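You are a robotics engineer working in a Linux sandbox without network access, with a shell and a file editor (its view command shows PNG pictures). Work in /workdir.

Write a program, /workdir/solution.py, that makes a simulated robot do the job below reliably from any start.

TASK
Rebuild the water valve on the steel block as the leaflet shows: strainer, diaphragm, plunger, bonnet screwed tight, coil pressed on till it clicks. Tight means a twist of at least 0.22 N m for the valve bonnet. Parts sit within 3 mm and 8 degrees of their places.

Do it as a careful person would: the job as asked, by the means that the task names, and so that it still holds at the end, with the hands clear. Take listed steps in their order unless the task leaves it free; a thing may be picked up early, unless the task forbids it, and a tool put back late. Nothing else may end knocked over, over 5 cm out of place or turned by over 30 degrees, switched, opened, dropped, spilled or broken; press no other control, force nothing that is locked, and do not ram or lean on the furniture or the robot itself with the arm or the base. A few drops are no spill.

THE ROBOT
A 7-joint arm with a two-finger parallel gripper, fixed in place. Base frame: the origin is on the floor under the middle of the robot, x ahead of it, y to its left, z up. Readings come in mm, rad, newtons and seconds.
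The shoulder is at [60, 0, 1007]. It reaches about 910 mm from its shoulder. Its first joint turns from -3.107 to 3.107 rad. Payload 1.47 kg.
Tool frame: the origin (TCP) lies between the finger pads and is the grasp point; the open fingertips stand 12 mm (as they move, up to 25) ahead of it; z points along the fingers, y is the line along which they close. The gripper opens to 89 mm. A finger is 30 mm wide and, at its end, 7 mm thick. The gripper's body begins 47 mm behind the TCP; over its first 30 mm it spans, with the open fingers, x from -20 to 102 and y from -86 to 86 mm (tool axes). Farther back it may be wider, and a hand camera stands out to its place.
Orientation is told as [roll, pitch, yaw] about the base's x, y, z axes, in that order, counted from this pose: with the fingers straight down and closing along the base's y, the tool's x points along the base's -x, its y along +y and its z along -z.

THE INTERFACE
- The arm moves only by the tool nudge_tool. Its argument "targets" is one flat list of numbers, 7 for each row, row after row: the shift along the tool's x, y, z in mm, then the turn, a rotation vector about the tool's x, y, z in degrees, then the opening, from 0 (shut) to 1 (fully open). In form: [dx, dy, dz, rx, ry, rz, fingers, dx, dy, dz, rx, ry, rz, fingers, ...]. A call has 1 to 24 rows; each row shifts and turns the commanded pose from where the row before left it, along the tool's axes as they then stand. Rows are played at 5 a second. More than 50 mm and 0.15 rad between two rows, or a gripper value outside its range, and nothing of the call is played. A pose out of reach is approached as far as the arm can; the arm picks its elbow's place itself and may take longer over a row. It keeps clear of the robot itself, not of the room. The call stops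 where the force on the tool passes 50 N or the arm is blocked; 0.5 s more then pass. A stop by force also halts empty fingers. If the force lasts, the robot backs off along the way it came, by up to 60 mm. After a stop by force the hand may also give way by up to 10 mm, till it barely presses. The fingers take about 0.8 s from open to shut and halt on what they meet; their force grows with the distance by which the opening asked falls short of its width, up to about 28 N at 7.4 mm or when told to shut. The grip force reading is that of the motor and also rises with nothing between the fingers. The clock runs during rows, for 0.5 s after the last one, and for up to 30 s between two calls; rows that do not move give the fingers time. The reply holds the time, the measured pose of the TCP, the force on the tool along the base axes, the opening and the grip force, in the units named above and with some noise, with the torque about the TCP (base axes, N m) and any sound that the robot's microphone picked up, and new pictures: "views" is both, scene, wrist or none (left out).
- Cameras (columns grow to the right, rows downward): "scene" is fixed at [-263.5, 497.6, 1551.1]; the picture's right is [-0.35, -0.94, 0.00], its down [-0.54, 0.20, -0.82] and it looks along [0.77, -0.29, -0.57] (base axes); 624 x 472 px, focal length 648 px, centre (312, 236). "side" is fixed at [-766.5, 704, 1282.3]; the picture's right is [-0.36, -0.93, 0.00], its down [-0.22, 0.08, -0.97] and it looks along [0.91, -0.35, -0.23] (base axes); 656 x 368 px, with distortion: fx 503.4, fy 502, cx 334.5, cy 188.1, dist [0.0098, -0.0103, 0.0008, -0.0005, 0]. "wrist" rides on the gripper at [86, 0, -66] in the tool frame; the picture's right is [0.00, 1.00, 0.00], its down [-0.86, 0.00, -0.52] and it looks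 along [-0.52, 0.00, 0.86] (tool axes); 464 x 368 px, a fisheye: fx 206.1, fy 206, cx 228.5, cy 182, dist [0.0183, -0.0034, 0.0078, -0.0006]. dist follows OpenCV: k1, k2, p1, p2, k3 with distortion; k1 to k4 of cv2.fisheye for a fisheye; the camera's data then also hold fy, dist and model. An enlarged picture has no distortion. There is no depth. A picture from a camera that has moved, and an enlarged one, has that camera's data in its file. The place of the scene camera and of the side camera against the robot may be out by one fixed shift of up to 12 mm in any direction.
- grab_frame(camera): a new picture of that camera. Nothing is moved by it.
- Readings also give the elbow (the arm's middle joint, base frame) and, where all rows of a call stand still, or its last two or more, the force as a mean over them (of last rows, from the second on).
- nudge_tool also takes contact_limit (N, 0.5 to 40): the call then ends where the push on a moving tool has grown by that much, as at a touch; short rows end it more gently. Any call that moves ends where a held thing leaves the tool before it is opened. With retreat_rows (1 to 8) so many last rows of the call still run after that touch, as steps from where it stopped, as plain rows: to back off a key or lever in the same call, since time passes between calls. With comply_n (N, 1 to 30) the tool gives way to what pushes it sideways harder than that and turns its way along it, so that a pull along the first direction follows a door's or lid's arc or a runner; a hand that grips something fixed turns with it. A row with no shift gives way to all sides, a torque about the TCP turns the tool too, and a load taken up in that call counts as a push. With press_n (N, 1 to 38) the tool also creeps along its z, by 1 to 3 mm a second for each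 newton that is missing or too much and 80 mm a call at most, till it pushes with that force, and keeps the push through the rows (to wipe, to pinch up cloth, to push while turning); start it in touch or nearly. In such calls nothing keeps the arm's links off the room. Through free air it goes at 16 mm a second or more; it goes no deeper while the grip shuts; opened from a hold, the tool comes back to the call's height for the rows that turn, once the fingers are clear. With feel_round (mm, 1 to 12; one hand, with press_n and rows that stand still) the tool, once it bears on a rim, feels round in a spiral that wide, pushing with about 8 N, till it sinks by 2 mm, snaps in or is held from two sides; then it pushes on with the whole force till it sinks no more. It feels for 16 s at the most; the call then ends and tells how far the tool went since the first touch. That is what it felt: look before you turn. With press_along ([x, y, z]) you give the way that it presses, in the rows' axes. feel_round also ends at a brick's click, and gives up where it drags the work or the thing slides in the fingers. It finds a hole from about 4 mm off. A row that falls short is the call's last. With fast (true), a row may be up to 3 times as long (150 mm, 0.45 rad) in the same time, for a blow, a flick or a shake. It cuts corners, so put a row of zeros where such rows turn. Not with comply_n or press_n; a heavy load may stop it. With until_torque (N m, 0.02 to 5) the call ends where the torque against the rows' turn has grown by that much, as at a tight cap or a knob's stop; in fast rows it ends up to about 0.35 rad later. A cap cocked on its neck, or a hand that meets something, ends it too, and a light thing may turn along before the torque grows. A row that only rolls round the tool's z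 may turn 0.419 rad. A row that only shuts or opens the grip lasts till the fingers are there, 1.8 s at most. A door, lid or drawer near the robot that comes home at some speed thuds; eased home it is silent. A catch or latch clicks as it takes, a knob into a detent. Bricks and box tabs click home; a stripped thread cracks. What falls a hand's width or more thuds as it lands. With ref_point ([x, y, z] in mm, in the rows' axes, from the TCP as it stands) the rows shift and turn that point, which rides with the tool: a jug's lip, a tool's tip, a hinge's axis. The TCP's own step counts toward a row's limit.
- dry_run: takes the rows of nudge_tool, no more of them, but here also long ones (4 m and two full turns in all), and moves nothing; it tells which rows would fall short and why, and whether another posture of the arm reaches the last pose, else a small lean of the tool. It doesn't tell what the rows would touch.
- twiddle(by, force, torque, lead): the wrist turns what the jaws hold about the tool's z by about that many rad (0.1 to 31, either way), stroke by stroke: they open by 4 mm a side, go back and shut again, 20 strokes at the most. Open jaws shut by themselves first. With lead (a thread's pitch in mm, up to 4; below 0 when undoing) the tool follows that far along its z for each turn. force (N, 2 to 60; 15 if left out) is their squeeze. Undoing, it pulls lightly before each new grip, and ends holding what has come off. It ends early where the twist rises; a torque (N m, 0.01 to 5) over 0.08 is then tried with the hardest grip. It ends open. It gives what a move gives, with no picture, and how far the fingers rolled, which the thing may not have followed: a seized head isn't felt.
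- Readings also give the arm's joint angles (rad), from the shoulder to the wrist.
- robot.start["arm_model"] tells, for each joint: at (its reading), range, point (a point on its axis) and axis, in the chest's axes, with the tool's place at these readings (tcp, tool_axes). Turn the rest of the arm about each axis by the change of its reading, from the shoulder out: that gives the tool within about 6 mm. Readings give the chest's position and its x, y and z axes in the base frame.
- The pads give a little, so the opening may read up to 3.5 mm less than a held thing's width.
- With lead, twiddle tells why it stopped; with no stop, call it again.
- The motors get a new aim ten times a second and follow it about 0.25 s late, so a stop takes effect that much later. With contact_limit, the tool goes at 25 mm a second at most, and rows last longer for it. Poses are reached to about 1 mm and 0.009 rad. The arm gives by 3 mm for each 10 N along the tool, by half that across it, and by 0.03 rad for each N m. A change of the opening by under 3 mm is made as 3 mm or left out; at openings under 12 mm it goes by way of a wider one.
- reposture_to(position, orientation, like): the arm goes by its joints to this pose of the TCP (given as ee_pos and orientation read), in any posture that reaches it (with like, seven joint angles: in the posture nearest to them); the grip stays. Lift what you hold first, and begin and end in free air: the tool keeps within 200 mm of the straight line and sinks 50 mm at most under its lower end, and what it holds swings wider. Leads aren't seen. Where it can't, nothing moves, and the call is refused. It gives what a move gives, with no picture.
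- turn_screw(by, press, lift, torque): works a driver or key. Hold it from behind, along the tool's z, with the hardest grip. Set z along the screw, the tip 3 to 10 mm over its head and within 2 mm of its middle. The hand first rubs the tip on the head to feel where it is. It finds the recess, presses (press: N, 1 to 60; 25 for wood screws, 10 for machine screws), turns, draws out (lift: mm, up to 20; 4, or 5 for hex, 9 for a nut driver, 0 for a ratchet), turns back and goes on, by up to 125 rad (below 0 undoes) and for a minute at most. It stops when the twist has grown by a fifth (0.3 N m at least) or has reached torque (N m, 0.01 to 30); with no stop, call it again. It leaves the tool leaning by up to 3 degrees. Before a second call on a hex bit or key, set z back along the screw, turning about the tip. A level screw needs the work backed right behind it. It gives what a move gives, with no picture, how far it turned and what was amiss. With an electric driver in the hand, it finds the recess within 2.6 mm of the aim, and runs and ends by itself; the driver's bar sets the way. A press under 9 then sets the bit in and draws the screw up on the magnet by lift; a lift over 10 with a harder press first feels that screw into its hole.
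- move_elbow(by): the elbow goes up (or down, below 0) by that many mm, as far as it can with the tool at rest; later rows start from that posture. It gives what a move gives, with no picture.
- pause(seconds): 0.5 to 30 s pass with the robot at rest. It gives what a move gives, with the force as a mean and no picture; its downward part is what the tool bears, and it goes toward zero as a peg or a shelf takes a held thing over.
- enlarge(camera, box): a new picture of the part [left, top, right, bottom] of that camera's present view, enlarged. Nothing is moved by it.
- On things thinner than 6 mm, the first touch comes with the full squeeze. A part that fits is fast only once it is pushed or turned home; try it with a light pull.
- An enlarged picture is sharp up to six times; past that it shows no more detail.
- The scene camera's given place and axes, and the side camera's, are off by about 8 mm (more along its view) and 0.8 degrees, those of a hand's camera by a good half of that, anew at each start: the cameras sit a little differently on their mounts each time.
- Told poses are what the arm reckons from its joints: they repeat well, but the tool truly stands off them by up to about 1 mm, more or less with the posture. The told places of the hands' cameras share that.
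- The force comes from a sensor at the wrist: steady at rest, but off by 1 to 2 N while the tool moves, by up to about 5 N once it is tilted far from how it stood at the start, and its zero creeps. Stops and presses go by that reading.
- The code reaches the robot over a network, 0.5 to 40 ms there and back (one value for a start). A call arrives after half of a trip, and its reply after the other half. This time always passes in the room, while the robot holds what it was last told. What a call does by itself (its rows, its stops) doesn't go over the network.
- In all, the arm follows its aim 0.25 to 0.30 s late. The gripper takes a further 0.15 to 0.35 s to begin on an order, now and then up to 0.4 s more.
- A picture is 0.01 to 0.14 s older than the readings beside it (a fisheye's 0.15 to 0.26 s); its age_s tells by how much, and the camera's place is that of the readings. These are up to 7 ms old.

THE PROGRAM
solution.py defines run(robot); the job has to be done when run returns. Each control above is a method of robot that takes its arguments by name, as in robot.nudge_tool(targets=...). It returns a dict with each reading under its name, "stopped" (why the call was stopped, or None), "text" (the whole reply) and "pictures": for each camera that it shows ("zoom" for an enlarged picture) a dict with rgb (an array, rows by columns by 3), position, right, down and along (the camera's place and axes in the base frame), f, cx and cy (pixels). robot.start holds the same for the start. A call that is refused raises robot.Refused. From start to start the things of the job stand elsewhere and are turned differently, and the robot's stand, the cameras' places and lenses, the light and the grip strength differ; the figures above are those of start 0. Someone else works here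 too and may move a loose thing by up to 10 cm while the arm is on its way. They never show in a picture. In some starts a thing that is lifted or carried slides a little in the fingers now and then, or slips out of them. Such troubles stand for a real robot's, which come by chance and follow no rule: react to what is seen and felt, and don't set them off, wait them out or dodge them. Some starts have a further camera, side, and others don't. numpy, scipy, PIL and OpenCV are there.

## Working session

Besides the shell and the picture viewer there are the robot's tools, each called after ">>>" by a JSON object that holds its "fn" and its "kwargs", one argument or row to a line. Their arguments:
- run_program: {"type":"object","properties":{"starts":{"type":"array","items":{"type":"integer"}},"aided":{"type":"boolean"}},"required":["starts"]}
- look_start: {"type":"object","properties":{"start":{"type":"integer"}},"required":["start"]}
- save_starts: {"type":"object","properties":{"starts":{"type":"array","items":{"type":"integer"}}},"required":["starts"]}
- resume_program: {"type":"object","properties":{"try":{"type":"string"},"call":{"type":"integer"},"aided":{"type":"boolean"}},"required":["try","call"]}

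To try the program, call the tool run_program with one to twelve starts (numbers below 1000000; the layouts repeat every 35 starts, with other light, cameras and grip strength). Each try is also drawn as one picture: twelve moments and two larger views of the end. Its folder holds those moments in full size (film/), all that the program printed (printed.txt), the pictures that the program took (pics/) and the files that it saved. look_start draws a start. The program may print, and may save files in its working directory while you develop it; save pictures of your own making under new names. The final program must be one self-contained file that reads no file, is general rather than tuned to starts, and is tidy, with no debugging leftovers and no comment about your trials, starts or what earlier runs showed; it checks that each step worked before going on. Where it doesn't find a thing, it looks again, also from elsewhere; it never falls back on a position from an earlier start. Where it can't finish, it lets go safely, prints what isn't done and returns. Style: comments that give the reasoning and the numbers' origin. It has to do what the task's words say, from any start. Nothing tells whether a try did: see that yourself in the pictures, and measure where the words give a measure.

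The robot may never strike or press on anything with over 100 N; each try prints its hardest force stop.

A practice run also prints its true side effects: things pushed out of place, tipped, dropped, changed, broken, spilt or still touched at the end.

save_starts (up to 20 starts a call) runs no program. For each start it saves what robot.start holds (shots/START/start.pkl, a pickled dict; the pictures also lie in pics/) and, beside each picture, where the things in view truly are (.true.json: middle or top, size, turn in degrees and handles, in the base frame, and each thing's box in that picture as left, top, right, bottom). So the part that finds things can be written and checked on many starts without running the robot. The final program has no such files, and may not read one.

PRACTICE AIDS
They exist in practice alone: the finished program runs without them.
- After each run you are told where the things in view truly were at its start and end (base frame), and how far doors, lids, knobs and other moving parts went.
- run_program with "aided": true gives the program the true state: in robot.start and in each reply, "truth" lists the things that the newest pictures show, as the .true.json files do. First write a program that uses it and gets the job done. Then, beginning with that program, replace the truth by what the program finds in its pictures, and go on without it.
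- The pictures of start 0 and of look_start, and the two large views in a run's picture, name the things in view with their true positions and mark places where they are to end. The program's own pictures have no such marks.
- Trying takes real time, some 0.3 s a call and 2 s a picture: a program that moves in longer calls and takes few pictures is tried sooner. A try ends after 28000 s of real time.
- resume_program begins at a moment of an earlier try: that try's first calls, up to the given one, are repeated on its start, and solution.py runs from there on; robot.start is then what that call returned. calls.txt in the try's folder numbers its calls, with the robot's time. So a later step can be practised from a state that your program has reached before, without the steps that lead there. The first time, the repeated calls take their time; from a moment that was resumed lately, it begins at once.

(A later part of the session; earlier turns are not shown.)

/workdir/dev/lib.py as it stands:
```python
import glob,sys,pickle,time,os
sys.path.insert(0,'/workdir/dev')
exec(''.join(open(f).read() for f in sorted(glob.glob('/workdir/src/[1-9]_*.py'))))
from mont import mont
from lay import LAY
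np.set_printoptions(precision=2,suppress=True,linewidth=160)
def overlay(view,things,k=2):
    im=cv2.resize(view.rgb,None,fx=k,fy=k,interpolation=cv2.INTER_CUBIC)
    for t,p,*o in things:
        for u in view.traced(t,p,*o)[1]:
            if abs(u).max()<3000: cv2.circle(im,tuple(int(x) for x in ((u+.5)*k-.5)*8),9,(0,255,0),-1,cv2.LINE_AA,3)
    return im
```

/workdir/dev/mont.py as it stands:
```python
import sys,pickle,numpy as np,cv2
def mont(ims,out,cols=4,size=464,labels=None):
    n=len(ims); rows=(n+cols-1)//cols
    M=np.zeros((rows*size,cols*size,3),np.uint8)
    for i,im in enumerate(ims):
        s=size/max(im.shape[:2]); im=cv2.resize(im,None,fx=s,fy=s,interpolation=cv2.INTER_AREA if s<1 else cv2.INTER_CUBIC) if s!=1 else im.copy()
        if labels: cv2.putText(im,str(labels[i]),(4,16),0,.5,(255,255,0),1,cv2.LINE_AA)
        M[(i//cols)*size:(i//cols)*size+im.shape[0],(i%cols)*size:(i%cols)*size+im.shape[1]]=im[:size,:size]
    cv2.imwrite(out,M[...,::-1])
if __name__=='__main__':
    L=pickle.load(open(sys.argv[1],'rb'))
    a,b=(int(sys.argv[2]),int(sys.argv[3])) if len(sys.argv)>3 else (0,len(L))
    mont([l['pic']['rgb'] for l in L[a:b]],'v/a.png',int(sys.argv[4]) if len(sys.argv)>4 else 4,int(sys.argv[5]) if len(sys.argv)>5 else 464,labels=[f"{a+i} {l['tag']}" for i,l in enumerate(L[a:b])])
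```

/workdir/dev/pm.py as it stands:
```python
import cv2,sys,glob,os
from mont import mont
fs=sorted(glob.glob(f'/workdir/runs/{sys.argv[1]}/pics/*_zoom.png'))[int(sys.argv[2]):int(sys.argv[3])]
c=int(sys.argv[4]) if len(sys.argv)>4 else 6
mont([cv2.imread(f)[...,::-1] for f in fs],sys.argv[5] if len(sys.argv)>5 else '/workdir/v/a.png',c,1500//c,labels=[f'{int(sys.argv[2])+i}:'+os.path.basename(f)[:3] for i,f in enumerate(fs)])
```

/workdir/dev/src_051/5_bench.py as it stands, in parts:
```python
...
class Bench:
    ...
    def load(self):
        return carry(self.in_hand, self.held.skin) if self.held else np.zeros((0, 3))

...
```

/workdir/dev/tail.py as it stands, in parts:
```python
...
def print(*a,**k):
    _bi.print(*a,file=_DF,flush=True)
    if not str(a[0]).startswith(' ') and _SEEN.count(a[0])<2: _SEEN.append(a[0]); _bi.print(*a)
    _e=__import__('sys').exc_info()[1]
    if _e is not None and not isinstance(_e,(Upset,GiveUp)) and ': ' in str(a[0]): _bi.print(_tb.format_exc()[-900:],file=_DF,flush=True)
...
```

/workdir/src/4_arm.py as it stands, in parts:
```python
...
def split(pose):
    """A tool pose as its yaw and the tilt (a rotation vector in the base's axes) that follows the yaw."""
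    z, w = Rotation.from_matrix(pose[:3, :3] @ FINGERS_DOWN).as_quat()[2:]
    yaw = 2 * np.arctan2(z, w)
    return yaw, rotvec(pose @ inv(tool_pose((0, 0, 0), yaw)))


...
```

View /workdir/v/a.png

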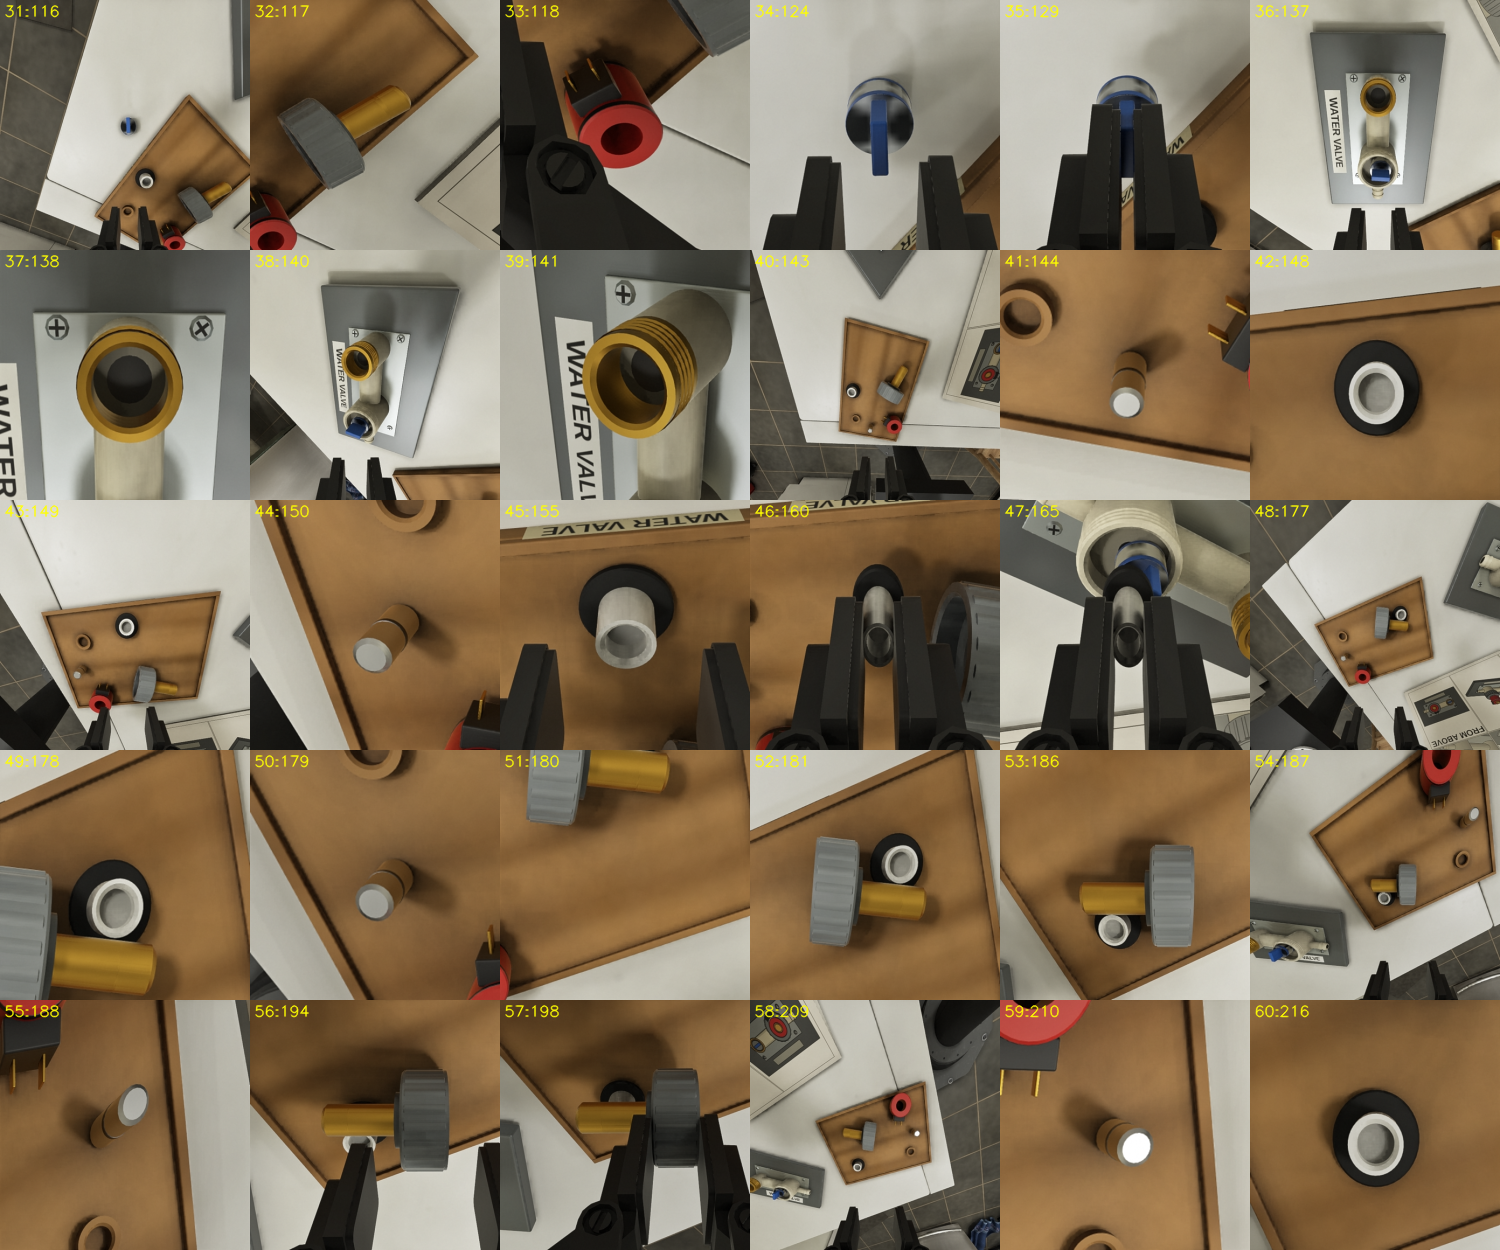

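```bash
cd /workdir; cat runs/059_start241/printed.txt;  cat runs/059_start219/printed.txt; ls runs/059_start241/pics/*_zoom.png | wc -l; cd dev; python3 pm.py 059_start241 12 48 6
```

```text
fit the strainer: the move was stopped (stopped in row 5: the held thing left the tool; the commanded pose is now the measured one)
fit the strainer: the strainer is not where it was
fit the strainer: the strainer is nowhere to be seen
fit the strainer: the strainer is nowhere to be seen
fit the strainer: there is no room to take the strainer
fit the strainer: the strainer is nowhere to be seen
fit the strainer: the strainer is nowhere to be seen
fit the strainer: there is no room to take the strainer
fit the strainer: the strainer is nowhere to be seen
fit the strainer: the strainer is nowhere to be seen
Stopped: 10 attempts to fit the strainer failed. Not done: fit the strainer, fit the diaphragm, fit the plunger, fit the bonnet, screw the bonnet tight, fit the coil, press the coil home, check the result, take the hand away.
fit the plunger: the seat of the plunger is out of reach
fit the bonnet: the seat of the bonnet is out of reach
screw the bonnet tight: there is no clear way to the bonnet
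fit the coil: there is no clear way to the valve with the coil
fit the coil: the seat of the coil is out of reach
fit the coil: the seat of the coil is out of reach
fit the coil: the seat of the coil is out of reach
fit the coil: there is no clear way to the valve with the coil
fit the coil: the seat of the coil is out of reach
fit the coil: the seat of the coil is out of reach
fit the coil: the seat of the coil is out of reach
fit the coil: the seat of the coil is out of reach
fit the coil: there is no clear way to the valve with the coil
Stopped: 10 attempts to fit the coil failed. Not done: fit the coil, press the coil home, check the result, take the hand away.
441
```

View /workdir/v/a.png

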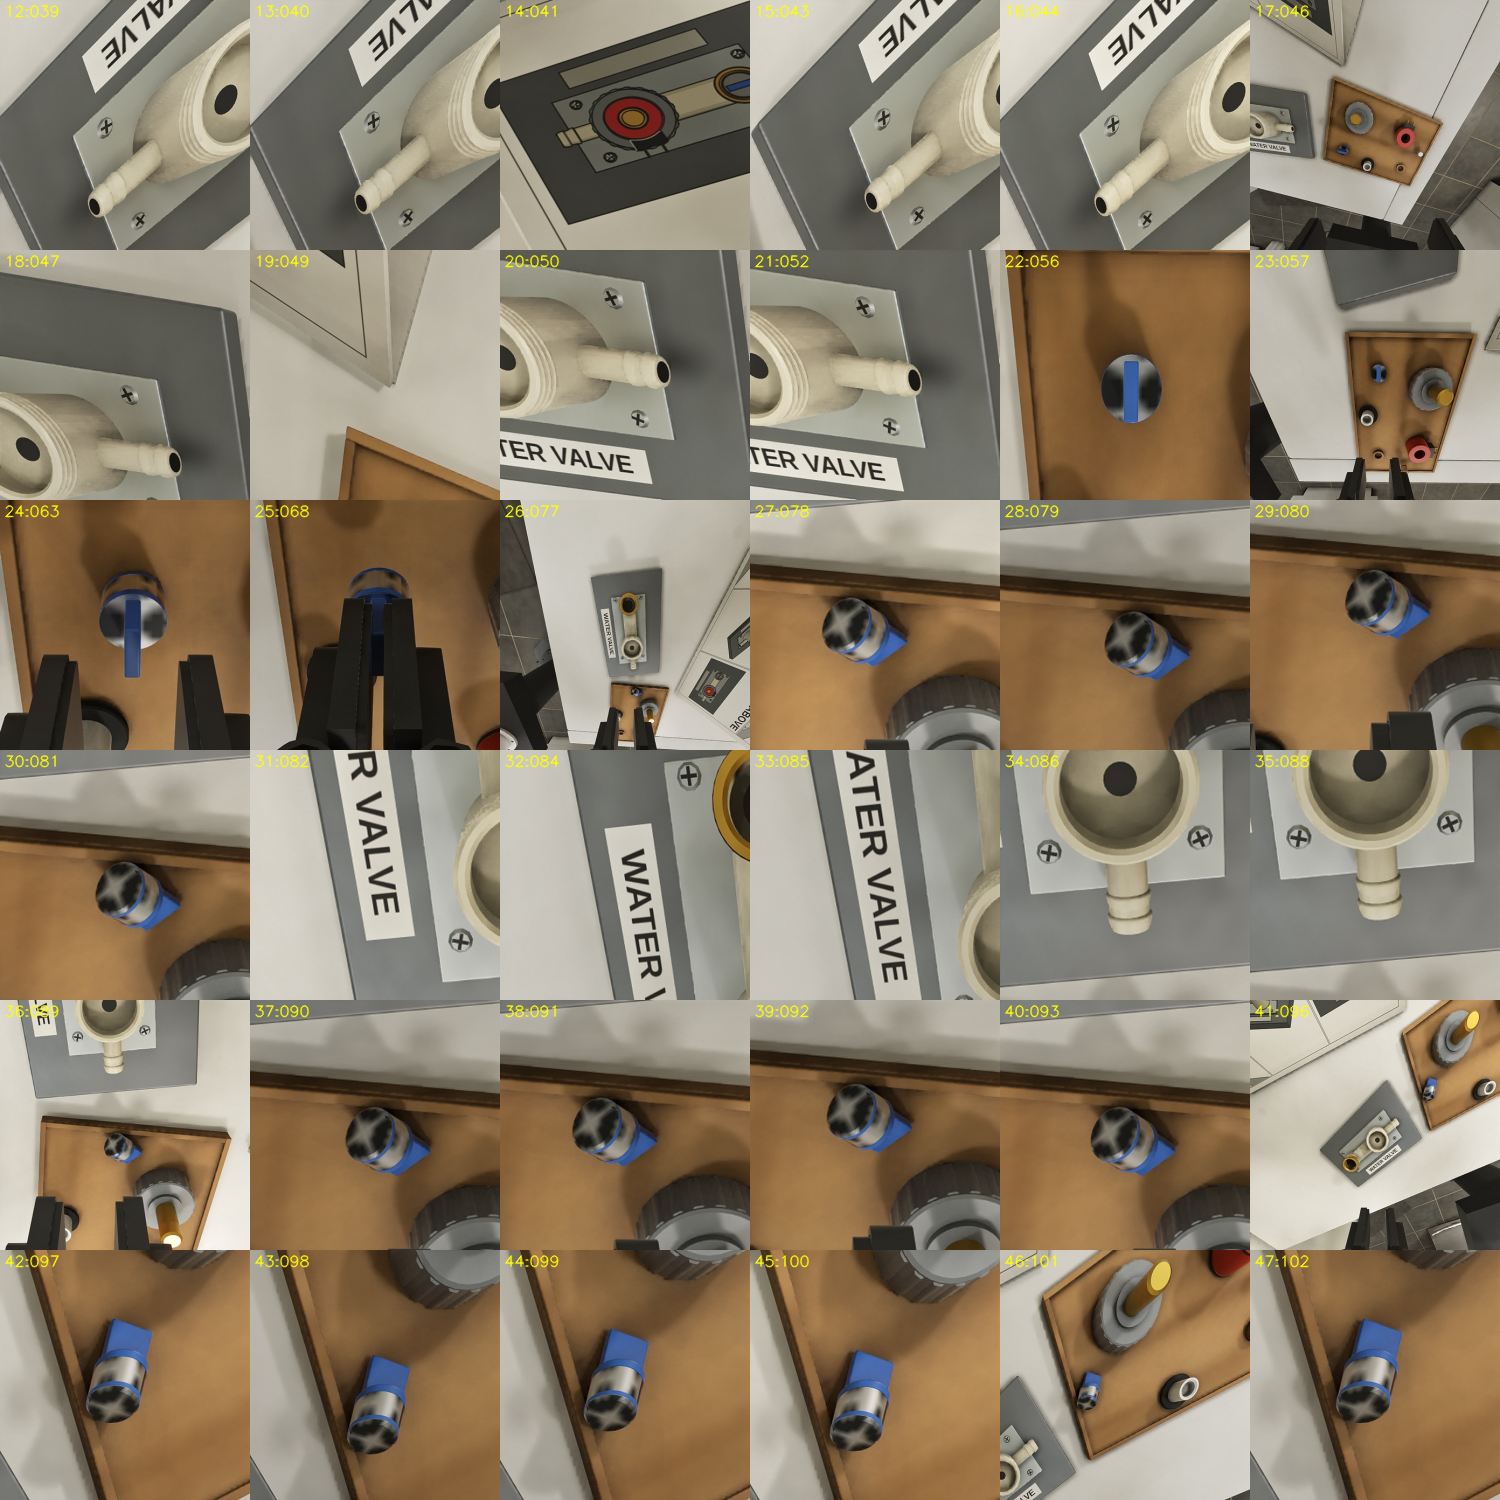

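View /workdir/runs/059_start219/film.png

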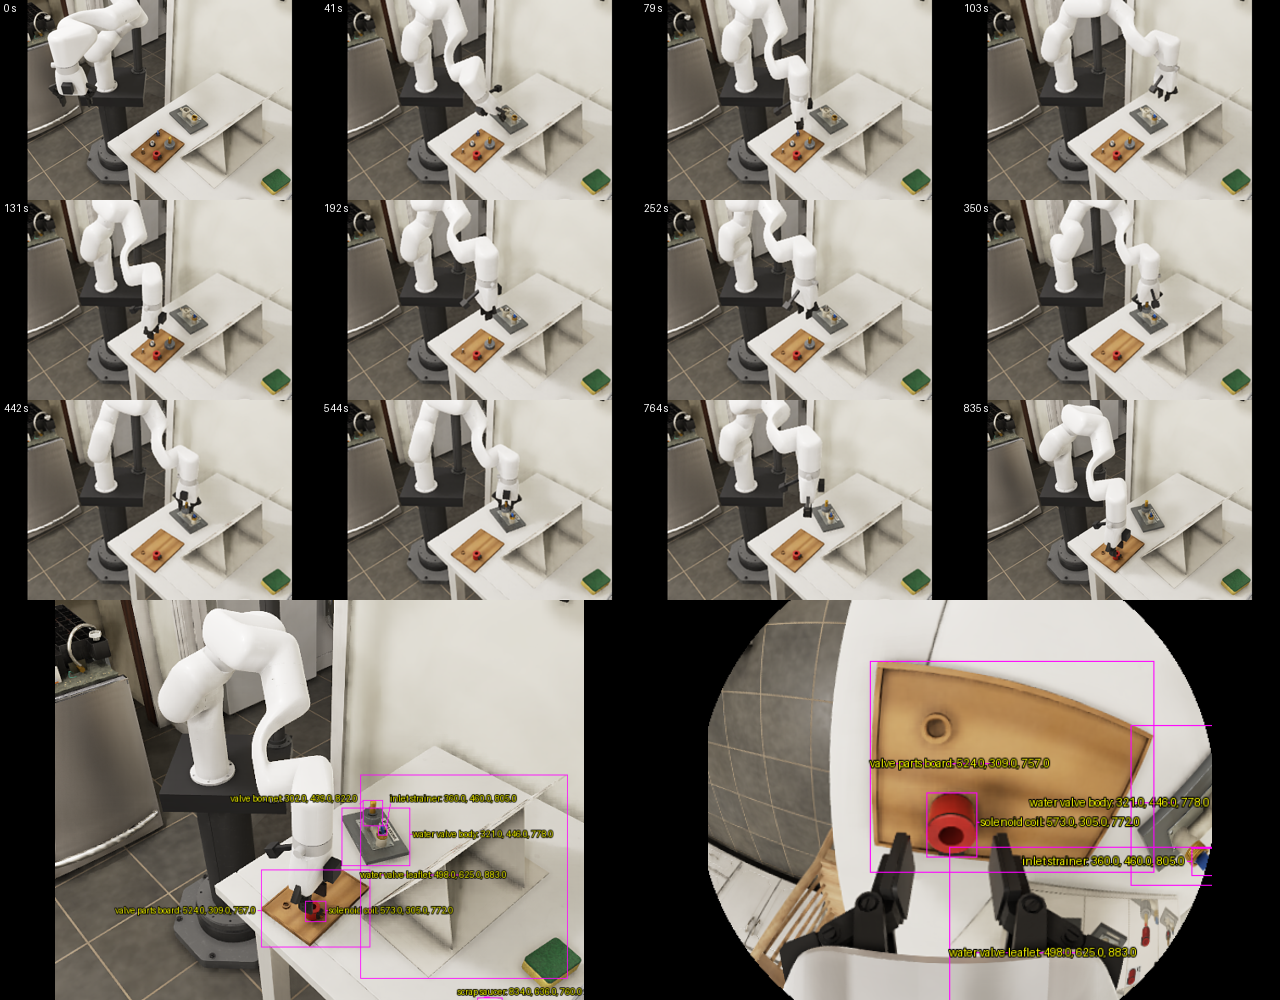

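```bash
cd /workdir; tail -3 runs/059_start219/calls.txt; cat > solution.py <<'P'
def run(robot):
    print({k: v for k, v in robot.start.items() if k not in ("pictures", "text", "truth")})
P
cat dev/tail.py | head -150; cat dev/tail2.py
```

```text
546 831.3 s nudge_tool
547 832.4 s nudge_tool
548 834.8 s nudge_tool

# ================= debugging tail (never part of the final program)
import pickle as _pk, time as _tm, traceback as _tb
np.set_printoptions(precision=2,suppress=True,linewidth=170)
import builtins as _bi
_DF=open('dbg.txt','w') if __name__!='solution' or not __import__('os').path.exists('src') else None
_SEEN=[]
def print(*a,**k):
    _bi.print(*a,file=_DF,flush=True)
    if not str(a[0]).startswith(' ') and _SEEN.count(a[0])<2: _SEEN.append(a[0]); _bi.print(*a)
    _e=__import__('sys').exc_info()[1]
    if _e is not None and not isinstance(_e,(Upset,GiveUp)) and ': ' in str(a[0]): _bi.print(_tb.format_exc()[-900:],file=_DF,flush=True)
_LOG=[]; _T={}; _t0=_tm.time()
def _truth(r):
    for t in r.get('truth') or []: _T[t['name'].split()[-1]]=t
_last=['']
class _Spy:
    def __init__(s,r): s._r=r; s.start=r.start; s.Refused=r.Refused; s.t=0; _truth(r.start)
    def __getattr__(s,n):
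        f=getattr(s._r,n)
        def g(**k):
            r=f(**k); _old=dict(_T); _truth(r); s.t=r.get('t',s.t)
            for _n,_t in _T.items():
                _o=_old.get(_n); _h=_J.held.name if _J.held else ''
                if _o and _n!=_h and _n!=_last[0] and norm(np.subtract(_o['centre'],_t['centre']))>4: print(f'MOVED [{s.t:.0f}] {_n} {_o["centre"]} -> {_t["centre"]} t{_t.get("tilt")} tcp {r.get("ee_pos")}')
            if r.get('truth'): _last[0]=_J.held.name if _J.held else ''
            if r.get('stopped'): print(f'      [{s.t:.0f}] {n} stopped: {r["stopped"][:70]} F={r.get("wrist_force")} T={r.get("ft_torque")}')
            if r.get('heard'): print(f'      [{s.t:.0f}] HEARD {r["heard"]}')
            for kk in r:
                if 'short' in kk: print('      ',kk,r[kk])
            return r
        return g
_view=Arm.view
def _v(self,pic):
    v=_view(self,pic); v.idx=len(_LOG)
    _LOG.append(dict(pic=pic,tool=self.tool.copy(),width=self.width,mend=self.mend.copy(),truth=dict(_T),q=self.angles.copy(),tag='',fits=[])); return v
Arm.view=_v
_fit=fit
def fit(views,thing,guess,doubt,reach,others=(),about=None):
    pose,share=_fit(views,thing,guess,doubt,reach,others,about)
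    i=getattr(views[-1],'idx',None)
    if i is not None: _LOG[i]['fits'].append(dict(name=thing.name,guess=guess,pose=pose,share=share,doubt=doubt,reach=reach,about=about,others=[(o.name,o.pose.copy()) for o in others]))
    return pose,share
_move=Arm.move
def _m(self,poses):
    q=self.angles
    for p in poses:
        s=self.joints.solve(q,p); q=q if s is None else s[0]
    _move(self,poses); gap=inv(poses[-1])@self.tool
    if abs(q-self.angles).max()>.25 or norm(gap[:3,3])>1.5 or norm(rotvec(gap))>.012: print('      move: gap',gap[:3,3],rotvec(gap)/DEG,'q',self.angles,'dq',self.angles-q)
Arm.move=_m
def _wrapm(cls,name,fmt=None):
    f=getattr(cls,name)
    def g(self,*a,**k):
        t=_tm.process_time(); r=f(self,*a,**k)
        print(f'  [{self.robot.t:.0f}s pic {len(_LOG)} cpu {_tm.process_time()-t:.1f}] {name}',*[x.name for x in a if hasattr(x,'name')],fmt(self,r,*a) if fmt else '')
        return r
    setattr(cls,name,g)
def _ps(p): return 'None' if p is None else f'{p[:3,3]} y{heading(p[:3,0])/DEG:.1f} t{tilt_of(p)/DEG:.1f}'
def _tr(n):
    t=_T.get(n); return '' if not t else f'TRUE {t["centre"]} y{t.get("yaw")} t{t.get("tilt")}'
_wrapm(Bench,'locate_board',lambda s,r:_ps(s.board.pose)+_tr('board'))
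_wrapm(Bench,'map_obstacles',lambda s,r,*a:(f'{_ps(s.leaflet.pose@shift((s.leaflet.solids[0].low[0]+s.leaflet.solids[0].high[0])/2))} w{(s.leaflet.solids[0].high-s.leaflet.solids[0].low)[0]:.0f}' if s.leaflet else 'NO LEAFLET')+f' clutter {0 if s.clutter is None else s.clutter.n} '+_tr('leaflet'))
_wrapm(Bench,'find_body',lambda s,r,*a:_ps(r)+_tr('body'))
_wrapm(Bench,'calibrate',lambda s,r:_ps(s.body.pose)+f' mend {s.arm.mend[:3,3]} {rotvec(s.arm.mend)/DEG}')
def _tp(part,pose):
    t=_T.get(part.name)
    if pose is None: return 'None '+_tr(part.name)
    if not t: return _ps(pose)
    c=carry(pose,np.array([0,3. if part.name=='coil' else 0,dict(strainer=13.3,diaphragm=10,plunger=14,bonnet=28,coil=14)[part.name]]))
    return f'err {c-t["centre"]} y{heading(pose[:3,0])/DEG:.1f}/{t["yaw"]} t{tilt_of(pose)/DEG:.1f}/{t["tilt"]}'
_wrapm(Finder,'measure',lambda s,r,p,*a:f'{r[1]:.2f} '+_tp(p,r[0]))
_wrapm(Finder,'hunt',lambda s,r,p,*a:_tp(p,r))
_wrapm(Finder,'survey')
_cs=Finder.check_stance
def _c(self,part,views,poses):
    try: _cs(self,part,views,poses)
    finally:
        f=_LOG[views[-1].idx]['fits'][-1]; print(f'    stance {part.name} {f["share"]:.2f} rise {part.middle(f["pose"])[2]-part.middle(poses[-1])[2]:.1f} lean {norm(f["pose"][:3,2]-poses[-1][:3,2])/DEG:.1f}',_tp(part,f['pose']))
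Finder.check_stance=_c
_wrapm(Finder,'track_body',lambda s,r,*a:f'{_LOG[-1]["fits"][-1]["share"]:.2f} '+_ps(s.body.pose))
_wrapm(Finder,'see_in_hand',lambda s,r:f'{[round(float(f["share"]),2) for f in _LOG[-1]["fits"]]} w{s.arm.width} in_hand {s.in_hand[:3,3]} sl{np.arctan2(s.in_hand[0,2],-s.in_hand[2,2])/DEG:.1f} seat {(inv(s.body.pose@s.held.seat)@s.held.pose)[:3,3]} '+_tp(s.held,s.held.pose)+f' TH{carry(inv(s.arm.tool),np.array(_T[s.held.name]["centre"]))}')
_wrapm(Finder,'seated',lambda s,r,p,seat,*a:f'{r} {[round(float(f["share"]),2) for f in _LOG[-1]["fits"]]} '+('' if p.pose is None else _ps(inv(s.body.pose@seat)@p.pose))+' '+_tp(p,p.pose))
_wrapm(Hands,'take',lambda s,r,*a:f'w{s.arm.width} tilt {norm(split(s.arm.tool)[1])/DEG:.0f} q7 {s.arm.angles[6]:.2f}')
_wrapm(Hands,'fetch'); _wrapm(Hands,'make_room'); _wrapm(Hands,'put_down',lambda s,r,*a:f'tilt {norm(split(s.arm.tool)[1])/DEG:.0f}')
_wrapm(Job,'insert',lambda s,r,*a:f'tilt {norm(split(s.arm.tool)[1])/DEG:.0f} q7 {s.arm.angles[6]:.2f}')
_wrapm(Job,'arc',lambda s,r,*a:len(r)); _wrapm(Job,'read_bonnet',lambda s,r,b:f'z {r[0]:.2f} ribs {r[1]/DEG:.1f} sh {max(f["share"] for f in _LOG[-1]["fits"]):.2f} '+_tr('bonnet')+f' body y{_T.get("body",{}).get("yaw")}')
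_wrapm(Job,'press_home'); _wrapm(Job,'recover')
_init=Job.__init__
def _i(self,robot):
    global _J
    _J=self; _init(self,robot)
Job.__init__=_i
_run=run
def run(robot):
    robot=_Spy(robot)
    try: _run(robot)
    except Exception: _tb.print_exc(file=__import__('sys').stdout)
    finally:
        for l in _LOG: l['table']=_J.table; l['board']=_J.board.pose; l['body']=_J.body.pose; l['leaflet']=_J.leaflet and (_J.leaflet.pose,_J.leaflet.solids[0].low,_J.leaflet.solids[0].high)
        _pk.dump(_LOG,open('log.pkl','wb')); print('real',_tm.time()-_t0,'robot',robot.t)
_bt=Job.bears_twist
def _b(self,b,z):
    tw=[]; pl=self.arm.play
    def p(poses,**k):
        r=pl(poses,**k); tw.append(self.arm.torque[2]-z); return r
    self.arm.play=p
    try: r=_bt(self,b,z)
    finally: del self.arm.play
    print('      bears',r,' '.join(f'{100*t:.0f}' for t in tw)); return r
Job.bears_twist=_b
_wrapm(Job,'stroke',lambda s,r,*a:r); _wrapm(Job,'screw_down')
```

>>> {"fn": "save_starts", "kwargs": {
  "starts": [219,213,241]
}}

```text
shots/219: start.pkl, pics/000_scene.true.json, pics/000_wrist.true.json, pics/000_side.true.json
shots/213: start.pkl, pics/000_scene.true.json, pics/000_wrist.true.json, pics/000_side.true.json
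shots/241: start.pkl, pics/000_scene.true.json, pics/000_wrist.true.json, pics/000_side.true.json
```

>>> {"fn": "resume_program", "kwargs": {
  "try": "059_start219",
  "call": 548,
  "aided": true
}}

```text
start 219: the program ran to its end; ended at 835 s after 0 calls; force stops 0; side effects: none; picture: runs/061_start219/film.png
truly, at the start (base frame, mm): water valve body middle [331.0, 452.0, 778.0], turned -144.0 degrees; inlet strainer middle [445.0, 306.0, 771.0], turned 14.0 degrees; valve diaphragm middle [502.0, 283.0, 768.0], turned -39.0 degrees; valve plunger middle [548.0, 245.0, 772.0], turned -39.0 degrees; valve bonnet middle [507.0, 359.0, 786.0], turned -39.0 degrees; solenoid coil middle [573.0, 306.0, 772.0], turned -39.0 degrees; valve parts board middle [524.0, 309.0, 757.0], turned -39.0 degrees
truly, at the end (base frame, mm): water valve body middle [321.0, 446.0, 778.0], turned -160.0 degrees; inlet strainer middle [360.0, 460.0, 805.0], turned 21.0 degrees; valve diaphragm middle [302.0, 440.0, 804.0], turned -46.0 degrees; valve plunger middle [303.0, 440.0, 821.0], turned -68.0 degrees; valve bonnet middle [302.0, 439.0, 822.0], turned 87.0 degrees; solenoid coil middle [573.0, 305.0, 772.0], turned -30.0 degrees; valve parts board middle [524.0, 309.0, 757.0], turned -39.0 degrees; water valve leaflet middle [498.0, 625.0, 883.0], turned -48.0 degrees; carrot top middle [828.0, 612.0, 762.0], turned -15.0 degrees; scrap saucer middle [834.0, 636.0, 760.0], turned 135.0 degrees; lemon peel middle [817.0, 654.0, 763.0], turned -135.0 degrees; celery stub middle [857.0, 642.0, 762.0], turned 105.0 degrees
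{'stopped': None, 't': 834.8, 'ee_pos': [570.1, 302.8, 822.3], 'orientation': [-0.005, 0.0, 1.051], 'wrist_force': [-0.5, -0.1, 0.4], 'mean force': [-0.47, -0.11, 0.44], 'ft_torque': [0.01, -0.1, -0.01], 'width': 45.3, 'finger_force': 0.0, 'joint angles': [-2.124, -0.658, 2.555, 1.67, 0.428, 0.942, 2.363], 'elbow': [196.9, 166.1, 1212.1], "joints allow a turn about the tool's z of": [0.873, -5.585], 'chest position': [0.0, 0.1, 1007.1], 'chest axes': [[1.0, 0.0, 0.0], [0.0, 1.0, 0.0], [0.0, 0.0, 1.0]], 'arm_model': {'at': [-1.79367, -0.81891, 1.31301, 1.82474, 0.784, 1.58162, 2.55883], 'range': [[-3.05433, 3.05433], [-2.02458, 2.05949], [-3.05433, 3.05433], [-0.05236, 3.15905], [-3.05433, 3.05433], [-1.65806, 3.10669], [-3.05433, 3.05433]], 'point': [[60.0, 0.0, 0.0], [60.0, 0.0, 0.0], [107.3, 208.7, 200.1], [154.8, 188.6, 209.9], [470.5, 46.1, 267.7], [470.5, 46.1, 267.7], [533.8, 4.4, 170.5]], 'axis': [[0.0, 0.0, 1.0], [0.9753, -0.221, 0.0], [0.1614, 0.7124, 0.683], [0.3946, 0.5877, -0.7063], [0.835, -0.5502, 0.0087], [0.5502, 0.835, -0.0002], [-0.002, 0.001, -1.0]], 'slides': [False, False, False, False, False, False, False], 'tcp': [533.5, 4.6, 20.7], 'tool_axes': [[-1.0, -0.0002, 0.002], [-0.0002, 1.0, 0.001], [-0.002, 0.001, -1.0]]}}
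```

```bash
cd /workdir; cat > dev/t80.py <<'P'
import pickle,glob,numpy as np
np.set_printoptions(precision=2,suppress=True,linewidth=170)
L=[]
for f in glob.glob('/workdir/shots/*/start.pkl'):
    s=int(f.split('/')[-2]); d=pickle.load(open(f,'rb'))
    L.append((s%35,s,np.array(d['joint angles']),np.array(d['ee_pos']),np.array(d['elbow']),d['orientation'],d['chest position']))
for l in sorted(L,key=lambda l:l[:2]): print(l[0],l[1],l[2],l[3],l[4],l[5],l[6][2])
P
python3 dev/t80.py
```

```text
0 0 [ 0.62 -0.07  0.    1.86  0.    1.35 -2.52] [ 435.2  265.6 1058.4] [  86.2   17.7 1303. ] [0.002, -0.002, -0.002] 1007.0
1 1 [ 1.12 -0.48 -0.5   2.1  -0.22  1.46 -2.45] [ 380.2  162.6 1080.1] [  42.   -95.2 1288. ] [0.0, 0.0, 0.0] 1006.9
2 2 [ 0.7  -0.14  0.02  1.93  0.    1.35 -2.42] [ 390.1  290.6 1058.4] [  69.1    8.9 1304.1] [0.0, 0.0, 0.002] 1007.0
3 3 [ 0.99 -0.38  0.    2.13  0.    1.39 -2.15] [ 261.3  307.2 1064.8] [  27.1  -50.  1299. ] [0.0, 0.0, -0.002] 1007.0
3 213 [ 0.65  0.03  0.05  1.87 -0.    1.24 -2.44] [ 432.2  314.4 1015.2] [ 106.9   39.1 1297.9] [0.0, -0.002, 0.002] 1007.1
4 4 [-1.69 -1.11  0.81  2.13  0.75  1.87  2.15] [ 383.9  -54.7 1075.3] [ 127.9  241.1 1168. ] [0.0, 0.0, 0.002] 1007.0
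5 5 [ 1.32 -0.26  0.01  2.02  0.    1.39 -1.82] [ 156.6  390.2 1070.2] [  53.1  -23.9 1304.2] [0.0, 0.0, 0.0] 1006.9
6 6 [ 0.7  -0.21  0.02  1.97  0.01  1.39 -2.42] [ 372.   275.  1070.4] [  51.    -6.1 1303.9] [-0.001, 0.0, 0.0] 1007.1
7 7 [ 1.24 -0.14  0.02  2.02  0.    1.26 -1.88] [ 191.3  416.3 1026. ] [  62.   11. 1304.] [0.0, 0.0, 0.0] 1007.0
8 8 [ 1.4  -0.55 -0.84  2.08 -0.41  1.46 -2.46] [ 425.6  115.2 1060.3] [  76.9 -128.  1275. ] [-0.002, 0.0, 0.0] 1006.8
9 9 [ 1.24 -0.01  0.02  1.77  0.    1.37 -1.88] [ 207.2  454.9 1062.6] [  76.1   48.9 1300. ] [0.0, 0.0, 0.0] 1007.0
9 219 [-1.79 -0.82  1.31  1.83  0.78  1.58  2.56] [ 533.5    4.7 1027.7] [ 155.1  189.1 1217. ] [0.002, 0.002, 0.0] 1007.1
10 10 [ 1.33 -0.81 -1.04  2.   -0.68  1.62 -2.71] [ 455.9  -68.5 1057.6] [  58.1 -199.1 1227.8] [-0.002, -0.002, 0.0] 1007.0
11 11 [ 1.14 -0.08  0.04  1.88  0.    1.34 -1.96] [ 232.5  423.1 1054.7] [  69.9   28.  1303. ] [0.0, 0.0, 0.0] 1007.0
12 12 [ 1.19 -0.6  -0.56  2.19 -0.3   1.48 -2.4 ] [ 365.9  140.1 1071.6] [  38.1 -128.9 1274. ] [0.0, -0.002, 0.0] 1007.1
13 13 [ 0.93 -0.24 -0.32  2.08 -0.08  1.3  -2.5 ] [ 406.3  221.4 1037.9] [  60.1  -27.1 1302.9] [0.0, 0.0, 0.0] 1006.9
14 14 [ 0.4   0.02  0.15  1.9  -0.    1.23 -2.59] [ 470.4  252.3 1009.6] [ 108.9   28.9 1298.9] [0.0, -0.002, 0.0] 1006.8
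15 15 [ 1.15 -0.15  0.    1.84  0.    1.45 -2.  ] [ 238.5  394.3 1094.5] [  62.9    7.  1305. ] [0.0, 0.0, 0.0] 1007.2
16 16 [ 0.65 -0.08  0.01  1.75  0.    1.48 -2.48] [ 415.8  277.9 1103.2] [  82.    17.  1302.9] [0.0, 0.0, -0.003] 1007.0
17 17 [ 1.35  0.04  0.03  1.75 -0.    1.35 -1.77] [ 155.5  481.3 1052.3] [  73.1   62.1 1298. ] [0.002, 0.0, 0.0] 1007.1
18 18 [ 0.62 -0.08 -0.    1.99  0.    1.23 -2.52] [ 429.7  263.6 1013.2] [  84.   17. 1303.] [-0.002, 0.0, 0.0] 1007.1
19 19 [ 0.87  0.05  0.02  1.67  0.    1.42 -2.25] [ 371.9  383.  1076.2] [ 103.1   52.  1297.1] [0.0, 0.0, 0.0] 1007.2
21 21 [ 1.4  -0.79 -1.03  2.08 -0.65  1.55 -2.59] [ 453.8  -13.1 1040.6] [  72.1 -192.8 1233.1] [-0.002, 0.0, 0.002] 1007.0
22 22 [ 1.08 -0.44  0.06  2.3   0.02  1.29 -2.02] [ 203.7  317.6 1025.7] [  20.1  -68.1 1294. ] [0.0, 0.0, -0.002] 1006.9
23 23 [ 1.19 -0.59 -0.55  2.1  -0.29  1.56 -2.42] [ 368.6  131.8 1100.1] [  38.  -127.1 1275. ] [0.0, 0.0, 0.0] 1007.1
24 24 [ 1.25 -0.62 -0.67  2.05 -0.37  1.6  -2.47] [ 392.8   97.4 1104.8] [  48.8 -139.  1270. ] [0.002, -0.001, 0.0] 1007.0
25 25 [ 1.14 -0.28 -0.54  2.04 -0.14  1.35 -2.49] [ 413.9  206.3 1054.3] [  68.8  -44.9 1300.9] [0.002, 0.002, -0.002] 1007.1
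26 26 [ 1.19  0.06  0.    1.76  0.    1.32 -1.95] [ 243.   462.8 1037.9] [  85.9   65.9 1295.9] [0.0, 0.0, 0.0] 1006.9
27 27 [ 0.88 -0.12  0.01  1.95  0.    1.31 -2.26] [ 340.8  344.  1045.5] [  70.8   12.9 1304. ] [0.0, 0.0, 0.0] 1007.1
28 28 [ 0.6  -0.1  -0.01  1.9   0.    1.34 -2.55] [ 434.1  251.1 1052.3] [  80.    12.9 1304. ] [0.0, 0.0, 0.0] 1006.9
29 29 [-0.64 -0.41  0.14  2.09  0.06  1.46  2.62] [ 380.3 -158.2 1089.5] [   8.    48.1 1295.8] [0.0, -0.001, 0.002] 1007.0
30 30 [ 1.07 -0.25  0.01  1.97  0.    1.42 -2.06] [ 248.1  359.3 1081.6] [  50.   -17.9 1304. ] [0.0, 0.0, 0.0] 1007.0
31 31 [ 0.62  0.02  0.04  1.78  0.    1.33 -2.48] [ 442.1  299.8 1047.8] [ 106.1   35.9 1299. ] [0.0, 0.0, 0.0] 1007.1
31 241 [ 1.37 -0.11  0.02  1.86  0.    1.39 -1.75] [ 138.6  440.5 1072. ] [  63.    19.9 1304. ] [0.0, 0.0, -0.002] 1007.1
32 32 [ 1.48 -0.71 -1.1   2.06 -0.63  1.48 -2.57] [ 472.6   12.8 1029. ] [  91.1 -176.9 1245. ] [-0.002, -0.005, -0.007] 1007.1
33 33 [ 0.96 -0.44  0.01  2.19  0.    1.4  -2.18] [ 258.6  287.  1064.4] [  14.8  -62.9 1294. ] [0.0, 0.0, 0.0] 1007.1
34 34 [-0.78 -0.24  0.29  2.16  0.07  1.22  2.62] [ 425.5 -181.7 1009.9] [  56.    25.8 1303.9] [0.0, 0.0, -0.002] 1007.2
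34 104 [ 0.48  0.01  0.07  1.68 -0.    1.45 -2.6 ] [ 473.2  247.8 1088.2] [ 108.   29. 1299.] [0.0, 0.0, 0.0] 1007.0
```

```bash
cd /workdir; sed -n 60,100p runs/059_start213/calls.txt | tr '\n' ';'; cat dev/mock.py; cat dev/smoke.py
```

```text
60 111.5 s enlarge;61 111.6 s enlarge;62 112.0 s enlarge;63 113.7 s nudge_tool;64 118.5 s nudge_tool;65 118.6 s enlarge;66 118.9 s enlarge;67 119.1 s enlarge;68 122.8 s nudge_tool;69 124.0 s nudge_tool;70 125.9 s nudge_tool;71 127.0 s nudge_tool;72 127.1 s enlarge;73 129.6 s nudge_tool;74 130.9 s nudge_tool;75 132.7 s nudge_tool;76 132.7 s enlarge;77 134.8 s nudge_tool;78 135.9 s nudge_tool;79 135.9 s enlarge;80 139.0 s nudge_tool;81 140.2 s nudge_tool;82 143.9 s nudge_tool;83 145.1 s nudge_tool;84 147.0 s nudge_tool;85 148.2 s nudge_tool;86 150.4 s nudge_tool;87 150.4 s enlarge;88 150.6 s enlarge;89 151.9 s nudge_tool;90 157.3 s nudge_tool;91 158.6 s nudge_tool;92 159.8 s nudge_tool;93 159.8 s enlarge;94 160.2 s enlarge;95 160.3 s enlarge;96 160.5 s enlarge;97 165.5 s nudge_tool;98 166.7 s nudge_tool;99 168.6 s nudge_tool;100 169.8 s nudge_tool;# crude kinematic stand-in for the simulator: smoke tests and planning tests only
exec(open('/workdir/dev/lib.py').read())
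import copy
CEN=dict(strainer=(0,0,13.3),diaphragm=(0,0,10),plunger=(0,0,14),bonnet=(0,0,28),coil=(0,3,14))
COL=dict(strainer=(40,70,170),diaphragm=(35,35,35),plunger=(150,150,150),bonnet=(120,125,130),coil=(190,30,30))
class Fake:
    class Refused(Exception): pass
    def __init__(s,n):
        s.start=pickle.load(open(f'/workdir/shots/{n}/start.pkl','rb')); T=LAY[n]; s.t=0
        a=Arm(s); s.j=a.joints; s.q=a.angles; s.pose=a.tool; s.mount=a.mount; s.lens=a.lens; s.w=88.7; s.held=None; s.tq=0; s.hook=None; s.calls=0
        s.body=valve_body(); s.board=parts_board(); s.parts=valve_parts(); s.seated=[]; s.minc=99
        s.body.pose=shift(*T['body']['centre'][:2],750)@turn(z=T['body']['yaw']*DEG)
        if 'board' in T: s.board.pose=shift(*T['board']['centre'][:2],750)@turn(z=T['board']['yaw']*DEG)
        else:
            b=next(b for b in (find_board(View(s.start['pictures'][c]),750) for c in ('wrist','scene','side') if c in s.start['pictures']) if b is not None); s.board.pose=b
        l=T.get('leaflet'); s.leaflet=l and Thing('leaflet',[Box((-210,210),(0,310),(-130,3))],pose=shift(*l['centre'][:2],750)@turn(z=l['yaw']*DEG)@shift(0,-100,0)@turn(x=60*DEG))
        for p in s.parts:
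            t=T[p.name]; s.put(p,t['centre'],t['yaw']*DEG,t['tilt'])
    def ground(s,c): return Finder.ground(type('x',(),dict(board=s.board,body=s.body,table=750)),np.array(c,float))
    def put(s,p,c,yaw,tilt,spin=0): p.pose=shift(*c[:2],s.ground(c))@p.resting(turn(z=yaw)@turn(y=tilt*DEG)@turn(z=spin))
    def reply(s,stop=None,**k):
        e=Rotation.from_matrix(s.pose[:3,:3]@FINGERS_DOWN).as_euler('xyz')
        return dict(t=s.t,ee_pos=s.pose[:3,3].tolist(),orientation=e.tolist(),width=s.w,ft_torque=[0,0,s.tq],stopped=stop,**{'joint angles':s.q.tolist()},**k)
    def between_pads(s):
        for p in s.parts[::-1]:
            P=carry(inv(s.pose)@p.pose,p.skin); m=(abs(P[:,0])<15)&(P[:,2]<fingertip(min(s.w,46)))&(abs(P[:,1])<s.w/2+1)
            if m.sum()>2: return p,np.ptp(P[m,1])
        return None,0
    def nudge_tool(s,targets,contact_limit=None,until_torque=None):
        rows=np.reshape(targets,(-1,7)); assert len(rows)<=24; s.calls+=1; heard=''
        for r in rows:
            s.t+=.2; assert norm(r[:3])<=50 and (norm(r[3:6])*DEG<=.15), r
            new=s.pose@nudged([*r[:3],*r[3:6]*DEG]); w=r[6]*88.7; assert 0<=r[6]<=1
            if s.hook:
                st=s.hook(s)
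                if st: return s.reply(st)
            if s.held and w>s.w+1:
                p=s.held; s.held=None; s.tq=0; p.squeeze=1; s.settle(p)
            if not s.held and w<s.w:
                p,pw=s.between_pads()
                if p and w<pw: s.held=p; s.inh=inv(s.pose)@p.pose; s.w=pw*(.55 if p.soft else 1); p.squeeze=.55 if p.soft else 1; s.inh=s.inh@turn(z=heading(s.inh[1,:2])-np.pi/2) if p.soft else s.inh
            if not s.held: s.w=w
            sol=s.j.solve(s.q,new)
            if sol is None: print('FAKE: out of reach',new[:3,3]); return s.reply('out of reach')
            p=s.held; coil=s.parts[4]
            if p and p.name=='bonnet' and p in s.seated and abs(r[5])>.1 and abs(r[2])<3:
                z=p.pose[2,3]-abs(r[5])/360*2.3
                if z<750+43.7: s.tq=.5; s.pose,s.q=new,sol[0]; return s.reply('torque' if until_torque else None)
                p.pose[2,3]=z
            elif p:
                pp=new@s.inh; low=carry(pp,p.skin)[:,2].min(); home=s.body.pose@p.seat
                fl=home[2,3] if norm((pp-home)[:2,3])<4 else s.ground(p.middle(pp))
                if low<fl-.3 and new[2,3]<s.pose[2,3]-.01:
                    new=shift(z=fl-low)@new; p.pose=new@s.inh; s.pose=new
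                    return s.reply('the force on the tool changed by as much as was asked' if contact_limit else 'force 50')
                p.pose=pp
                if p in s.seated and low>fl+3: s.seated.remove(p)
            elif contact_limit and coil in s.seated and abs(s.w-18.5)<1 and coil.distance(carry(new,hand_skin(s.w))).min()<0:
                if contact_limit>20: heard='snap'; coil.pose[2,3]=816.5
                return s.reply('the force on the tool changed by as much as was asked',heard=heard)
            s.pose,s.q=new,sol[0]
            if (abs(s.q[[0,2,4,6]])>3.1).any(): print('FAKE: joint limit',s.q)
            pts=carry(new,hand_skin(s.w))
            for t in [s.body,s.board,s.leaflet,*s.parts]:
                if t and t is not s.held and t.distance(pts).min()<-1.5: print('FAKE: hand in',t.name,round(s.t),round(t.distance(pts).min(),1))
        s.t+=.5; return s.reply()
    def move_elbow(s,by):
        for _ in range(60):
            tool,pts,ax=s.j.forward(s.q); J=np.c_[np.cross(ax,tool[:3,3]-pts),250*ax].T; n=np.linalg.svd(J)[2][-1]
            c=[s.j.solve(s.q+k*.05*n,s.pose) for k in (1,-1)]; c=[x for x in c if x and x[1][0][2]>pts[3][2]+.02]
            if not c: break
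            s.q=max(c,key=lambda x:x[1][0][2])[0]
        return s.reply()
    def settle(s,p):
        home=s.body.pose@p.seat
        if p in s.seated: return
        if norm((p.pose-home)[:2,3])<3: p.pose=shift(*home[:3,3])@turn(z=heading(p.pose[:3,0])); s.seated.append(p)
        elif tilt_of(p.pose)<p.rights+.1: s.put(p,p.middle(),heading(p.pose[:3,0]),0)
        else: s.put(p,p.middle(),heading(p.pose[:3,2]),min(p.tips,key=lambda t:abs(t*DEG-tilt_of(p.pose))))
    def render(s,pic,size):
        K=2; pic['rgb']=np.zeros((size[1],size[0],3),np.uint8); v=View(pic); im=np.full((size[1]*K,size[0]*K,3),205,np.uint8)
        hand=Thing('f',finger_boxes(s.w)+HAND_BOXES[:1],pose=s.pose)
        px=lambda P:np.clip((v.project(P)+.5)*K-.5,-9000,9000)
        things=[s.board,s.body]+sorted(s.parts,key=lambda p:-norm(p.middle()-v.eye))
        for t in things+[hand]:
            c={'board':(200,140,80),'valve body':(110,115,120),'f':(25,25,25)}.get(t.name) or COL[t.name]
            for k,so in enumerate(t.solids):
                P=carry(t.pose,so.surface(8.)*[1,t.squeeze,1])
                if (carry(inv(v.camera),P)[:,2]<5).any(): continue
                if t is s.body and k: c=(170,165,150)
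                if t in s.seated and t.name in('strainer','diaphragm'): continue
                cv2.fillConvexPoly(im,cv2.convexHull(np.round(px(P)).astype(np.int32)),c)
        for t in things[1:]:
            e=t.outline(t.pose,v.eye,[o for o in things[1:]+[hand] if o is not t]); L=3.1 if t is s.body else 1.1
            if not len(e): continue
            e=e[carry(inv(v.camera)@t.pose,e[:,:3])[:,2]>5]
            L=np.where(np.abs(e[:,2])>17,1.1,L)[:,None]
            a,b=px(carry(t.pose,e[:,:3]-L*e[:,3:])),px(carry(t.pose,e[:,:3]+L*e[:,3:]))
            n=unit((b-a)[:,::-1]*(1,-1))*1.5
            for u,w,m in zip(a,b,n):
                for sg,c in((1,(250,250,250)),(-1,(0,0,0))): cv2.line(im,tuple(int(x) for x in (u+sg*m)*8),tuple(int(x) for x in (w+sg*m)*8),c,2,cv2.LINE_AA,3)
        pic['rgb']=cv2.resize(im,size,interpolation=cv2.INTER_AREA); return pic
    def cam(s,C,**k): return dict(position=C[:3,3],right=C[:3,0],down=C[:3,1],along=C[:3,2],**k)
    def grab_frame(s,camera):
        if camera!='wrist': return s.reply(pictures={camera:s.start['pictures'][camera]})
        p=dict(s.start['pictures']['wrist']); p.update(s.cam(s.pose@s.mount))
        return s.reply(pictures=dict(wrist=s.render(p,(464,368))))
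    def enlarge(s,camera,box):
        assert 0<=box[0]<box[2]<=464 and 0<=box[1]<box[3]<=368,box
        C=s.pose@s.mount; z=s.lens.rays(np.array([(box[0]+box[2])/2,(box[1]+box[3])/2]))@s.lens.camera[:3,:3]
        x=unit(np.cross([0,1,0],z)); C=C@pose_of((0,0,0),np.c_[x,np.cross(z,x),z])
        s.lastpic=s.render(s.cam(C,f=232/np.tan((box[2]-box[0])/2/206),cx=232,cy=232),(464,464))
        return s.reply(pictures=dict(zoom=s.lastpic))
def job_for(f,bearings=False):
    j=Job(f); j.leaflet=f.leaflet; j.map_obstacles=lambda p:None
    if not bearings:
        j.table=750; j.board.pose=f.board.pose.copy(); j.body.pose=f.body.pose.copy(); j.get_bearings=lambda:None
    return j
if __name__=='__main__':
    for n in map(int,sys.argv[1:]):
        f=Fake(n); j=job_for(f,True); t=time.time()
        j.read_bonnet=(lambda rb:lambda b:(rb(b)[0],0.))(j.read_bonnet)
        try: j.rebuild(); print(n,'done',f.t,f.calls,time.time()-t,[p.name for p in f.seated])
        except GiveUp as e: print(n,'gave up',e); j.let_go_safely(); cv2.imwrite('/workdir/v/a.png',f.lastpic['rgb'][...,::-1])
# runs the present /workdir/solution.py (with its debug tail and hooks) on the mock
import os,sys; os.chdir('/tmp')
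src=open('/workdir/dev/mock.py').read().split("if __name__")[0]
exec(src); G={'__name__':'x'}; exec(open('/workdir/solution.py').read(),G)
f=Fake(22); J=G['Job']; rb=J.read_bonnet; J.read_bonnet=lambda s,b:(rb(s,b)[0],0.)
f.start['truth']=[dict(v,name=k) for k,v in LAY[22].items()]
G['Bench'].map_obstacles=lambda s,p:None
G['run'](f); print(f.t,[p.name for p in f.seated])
```

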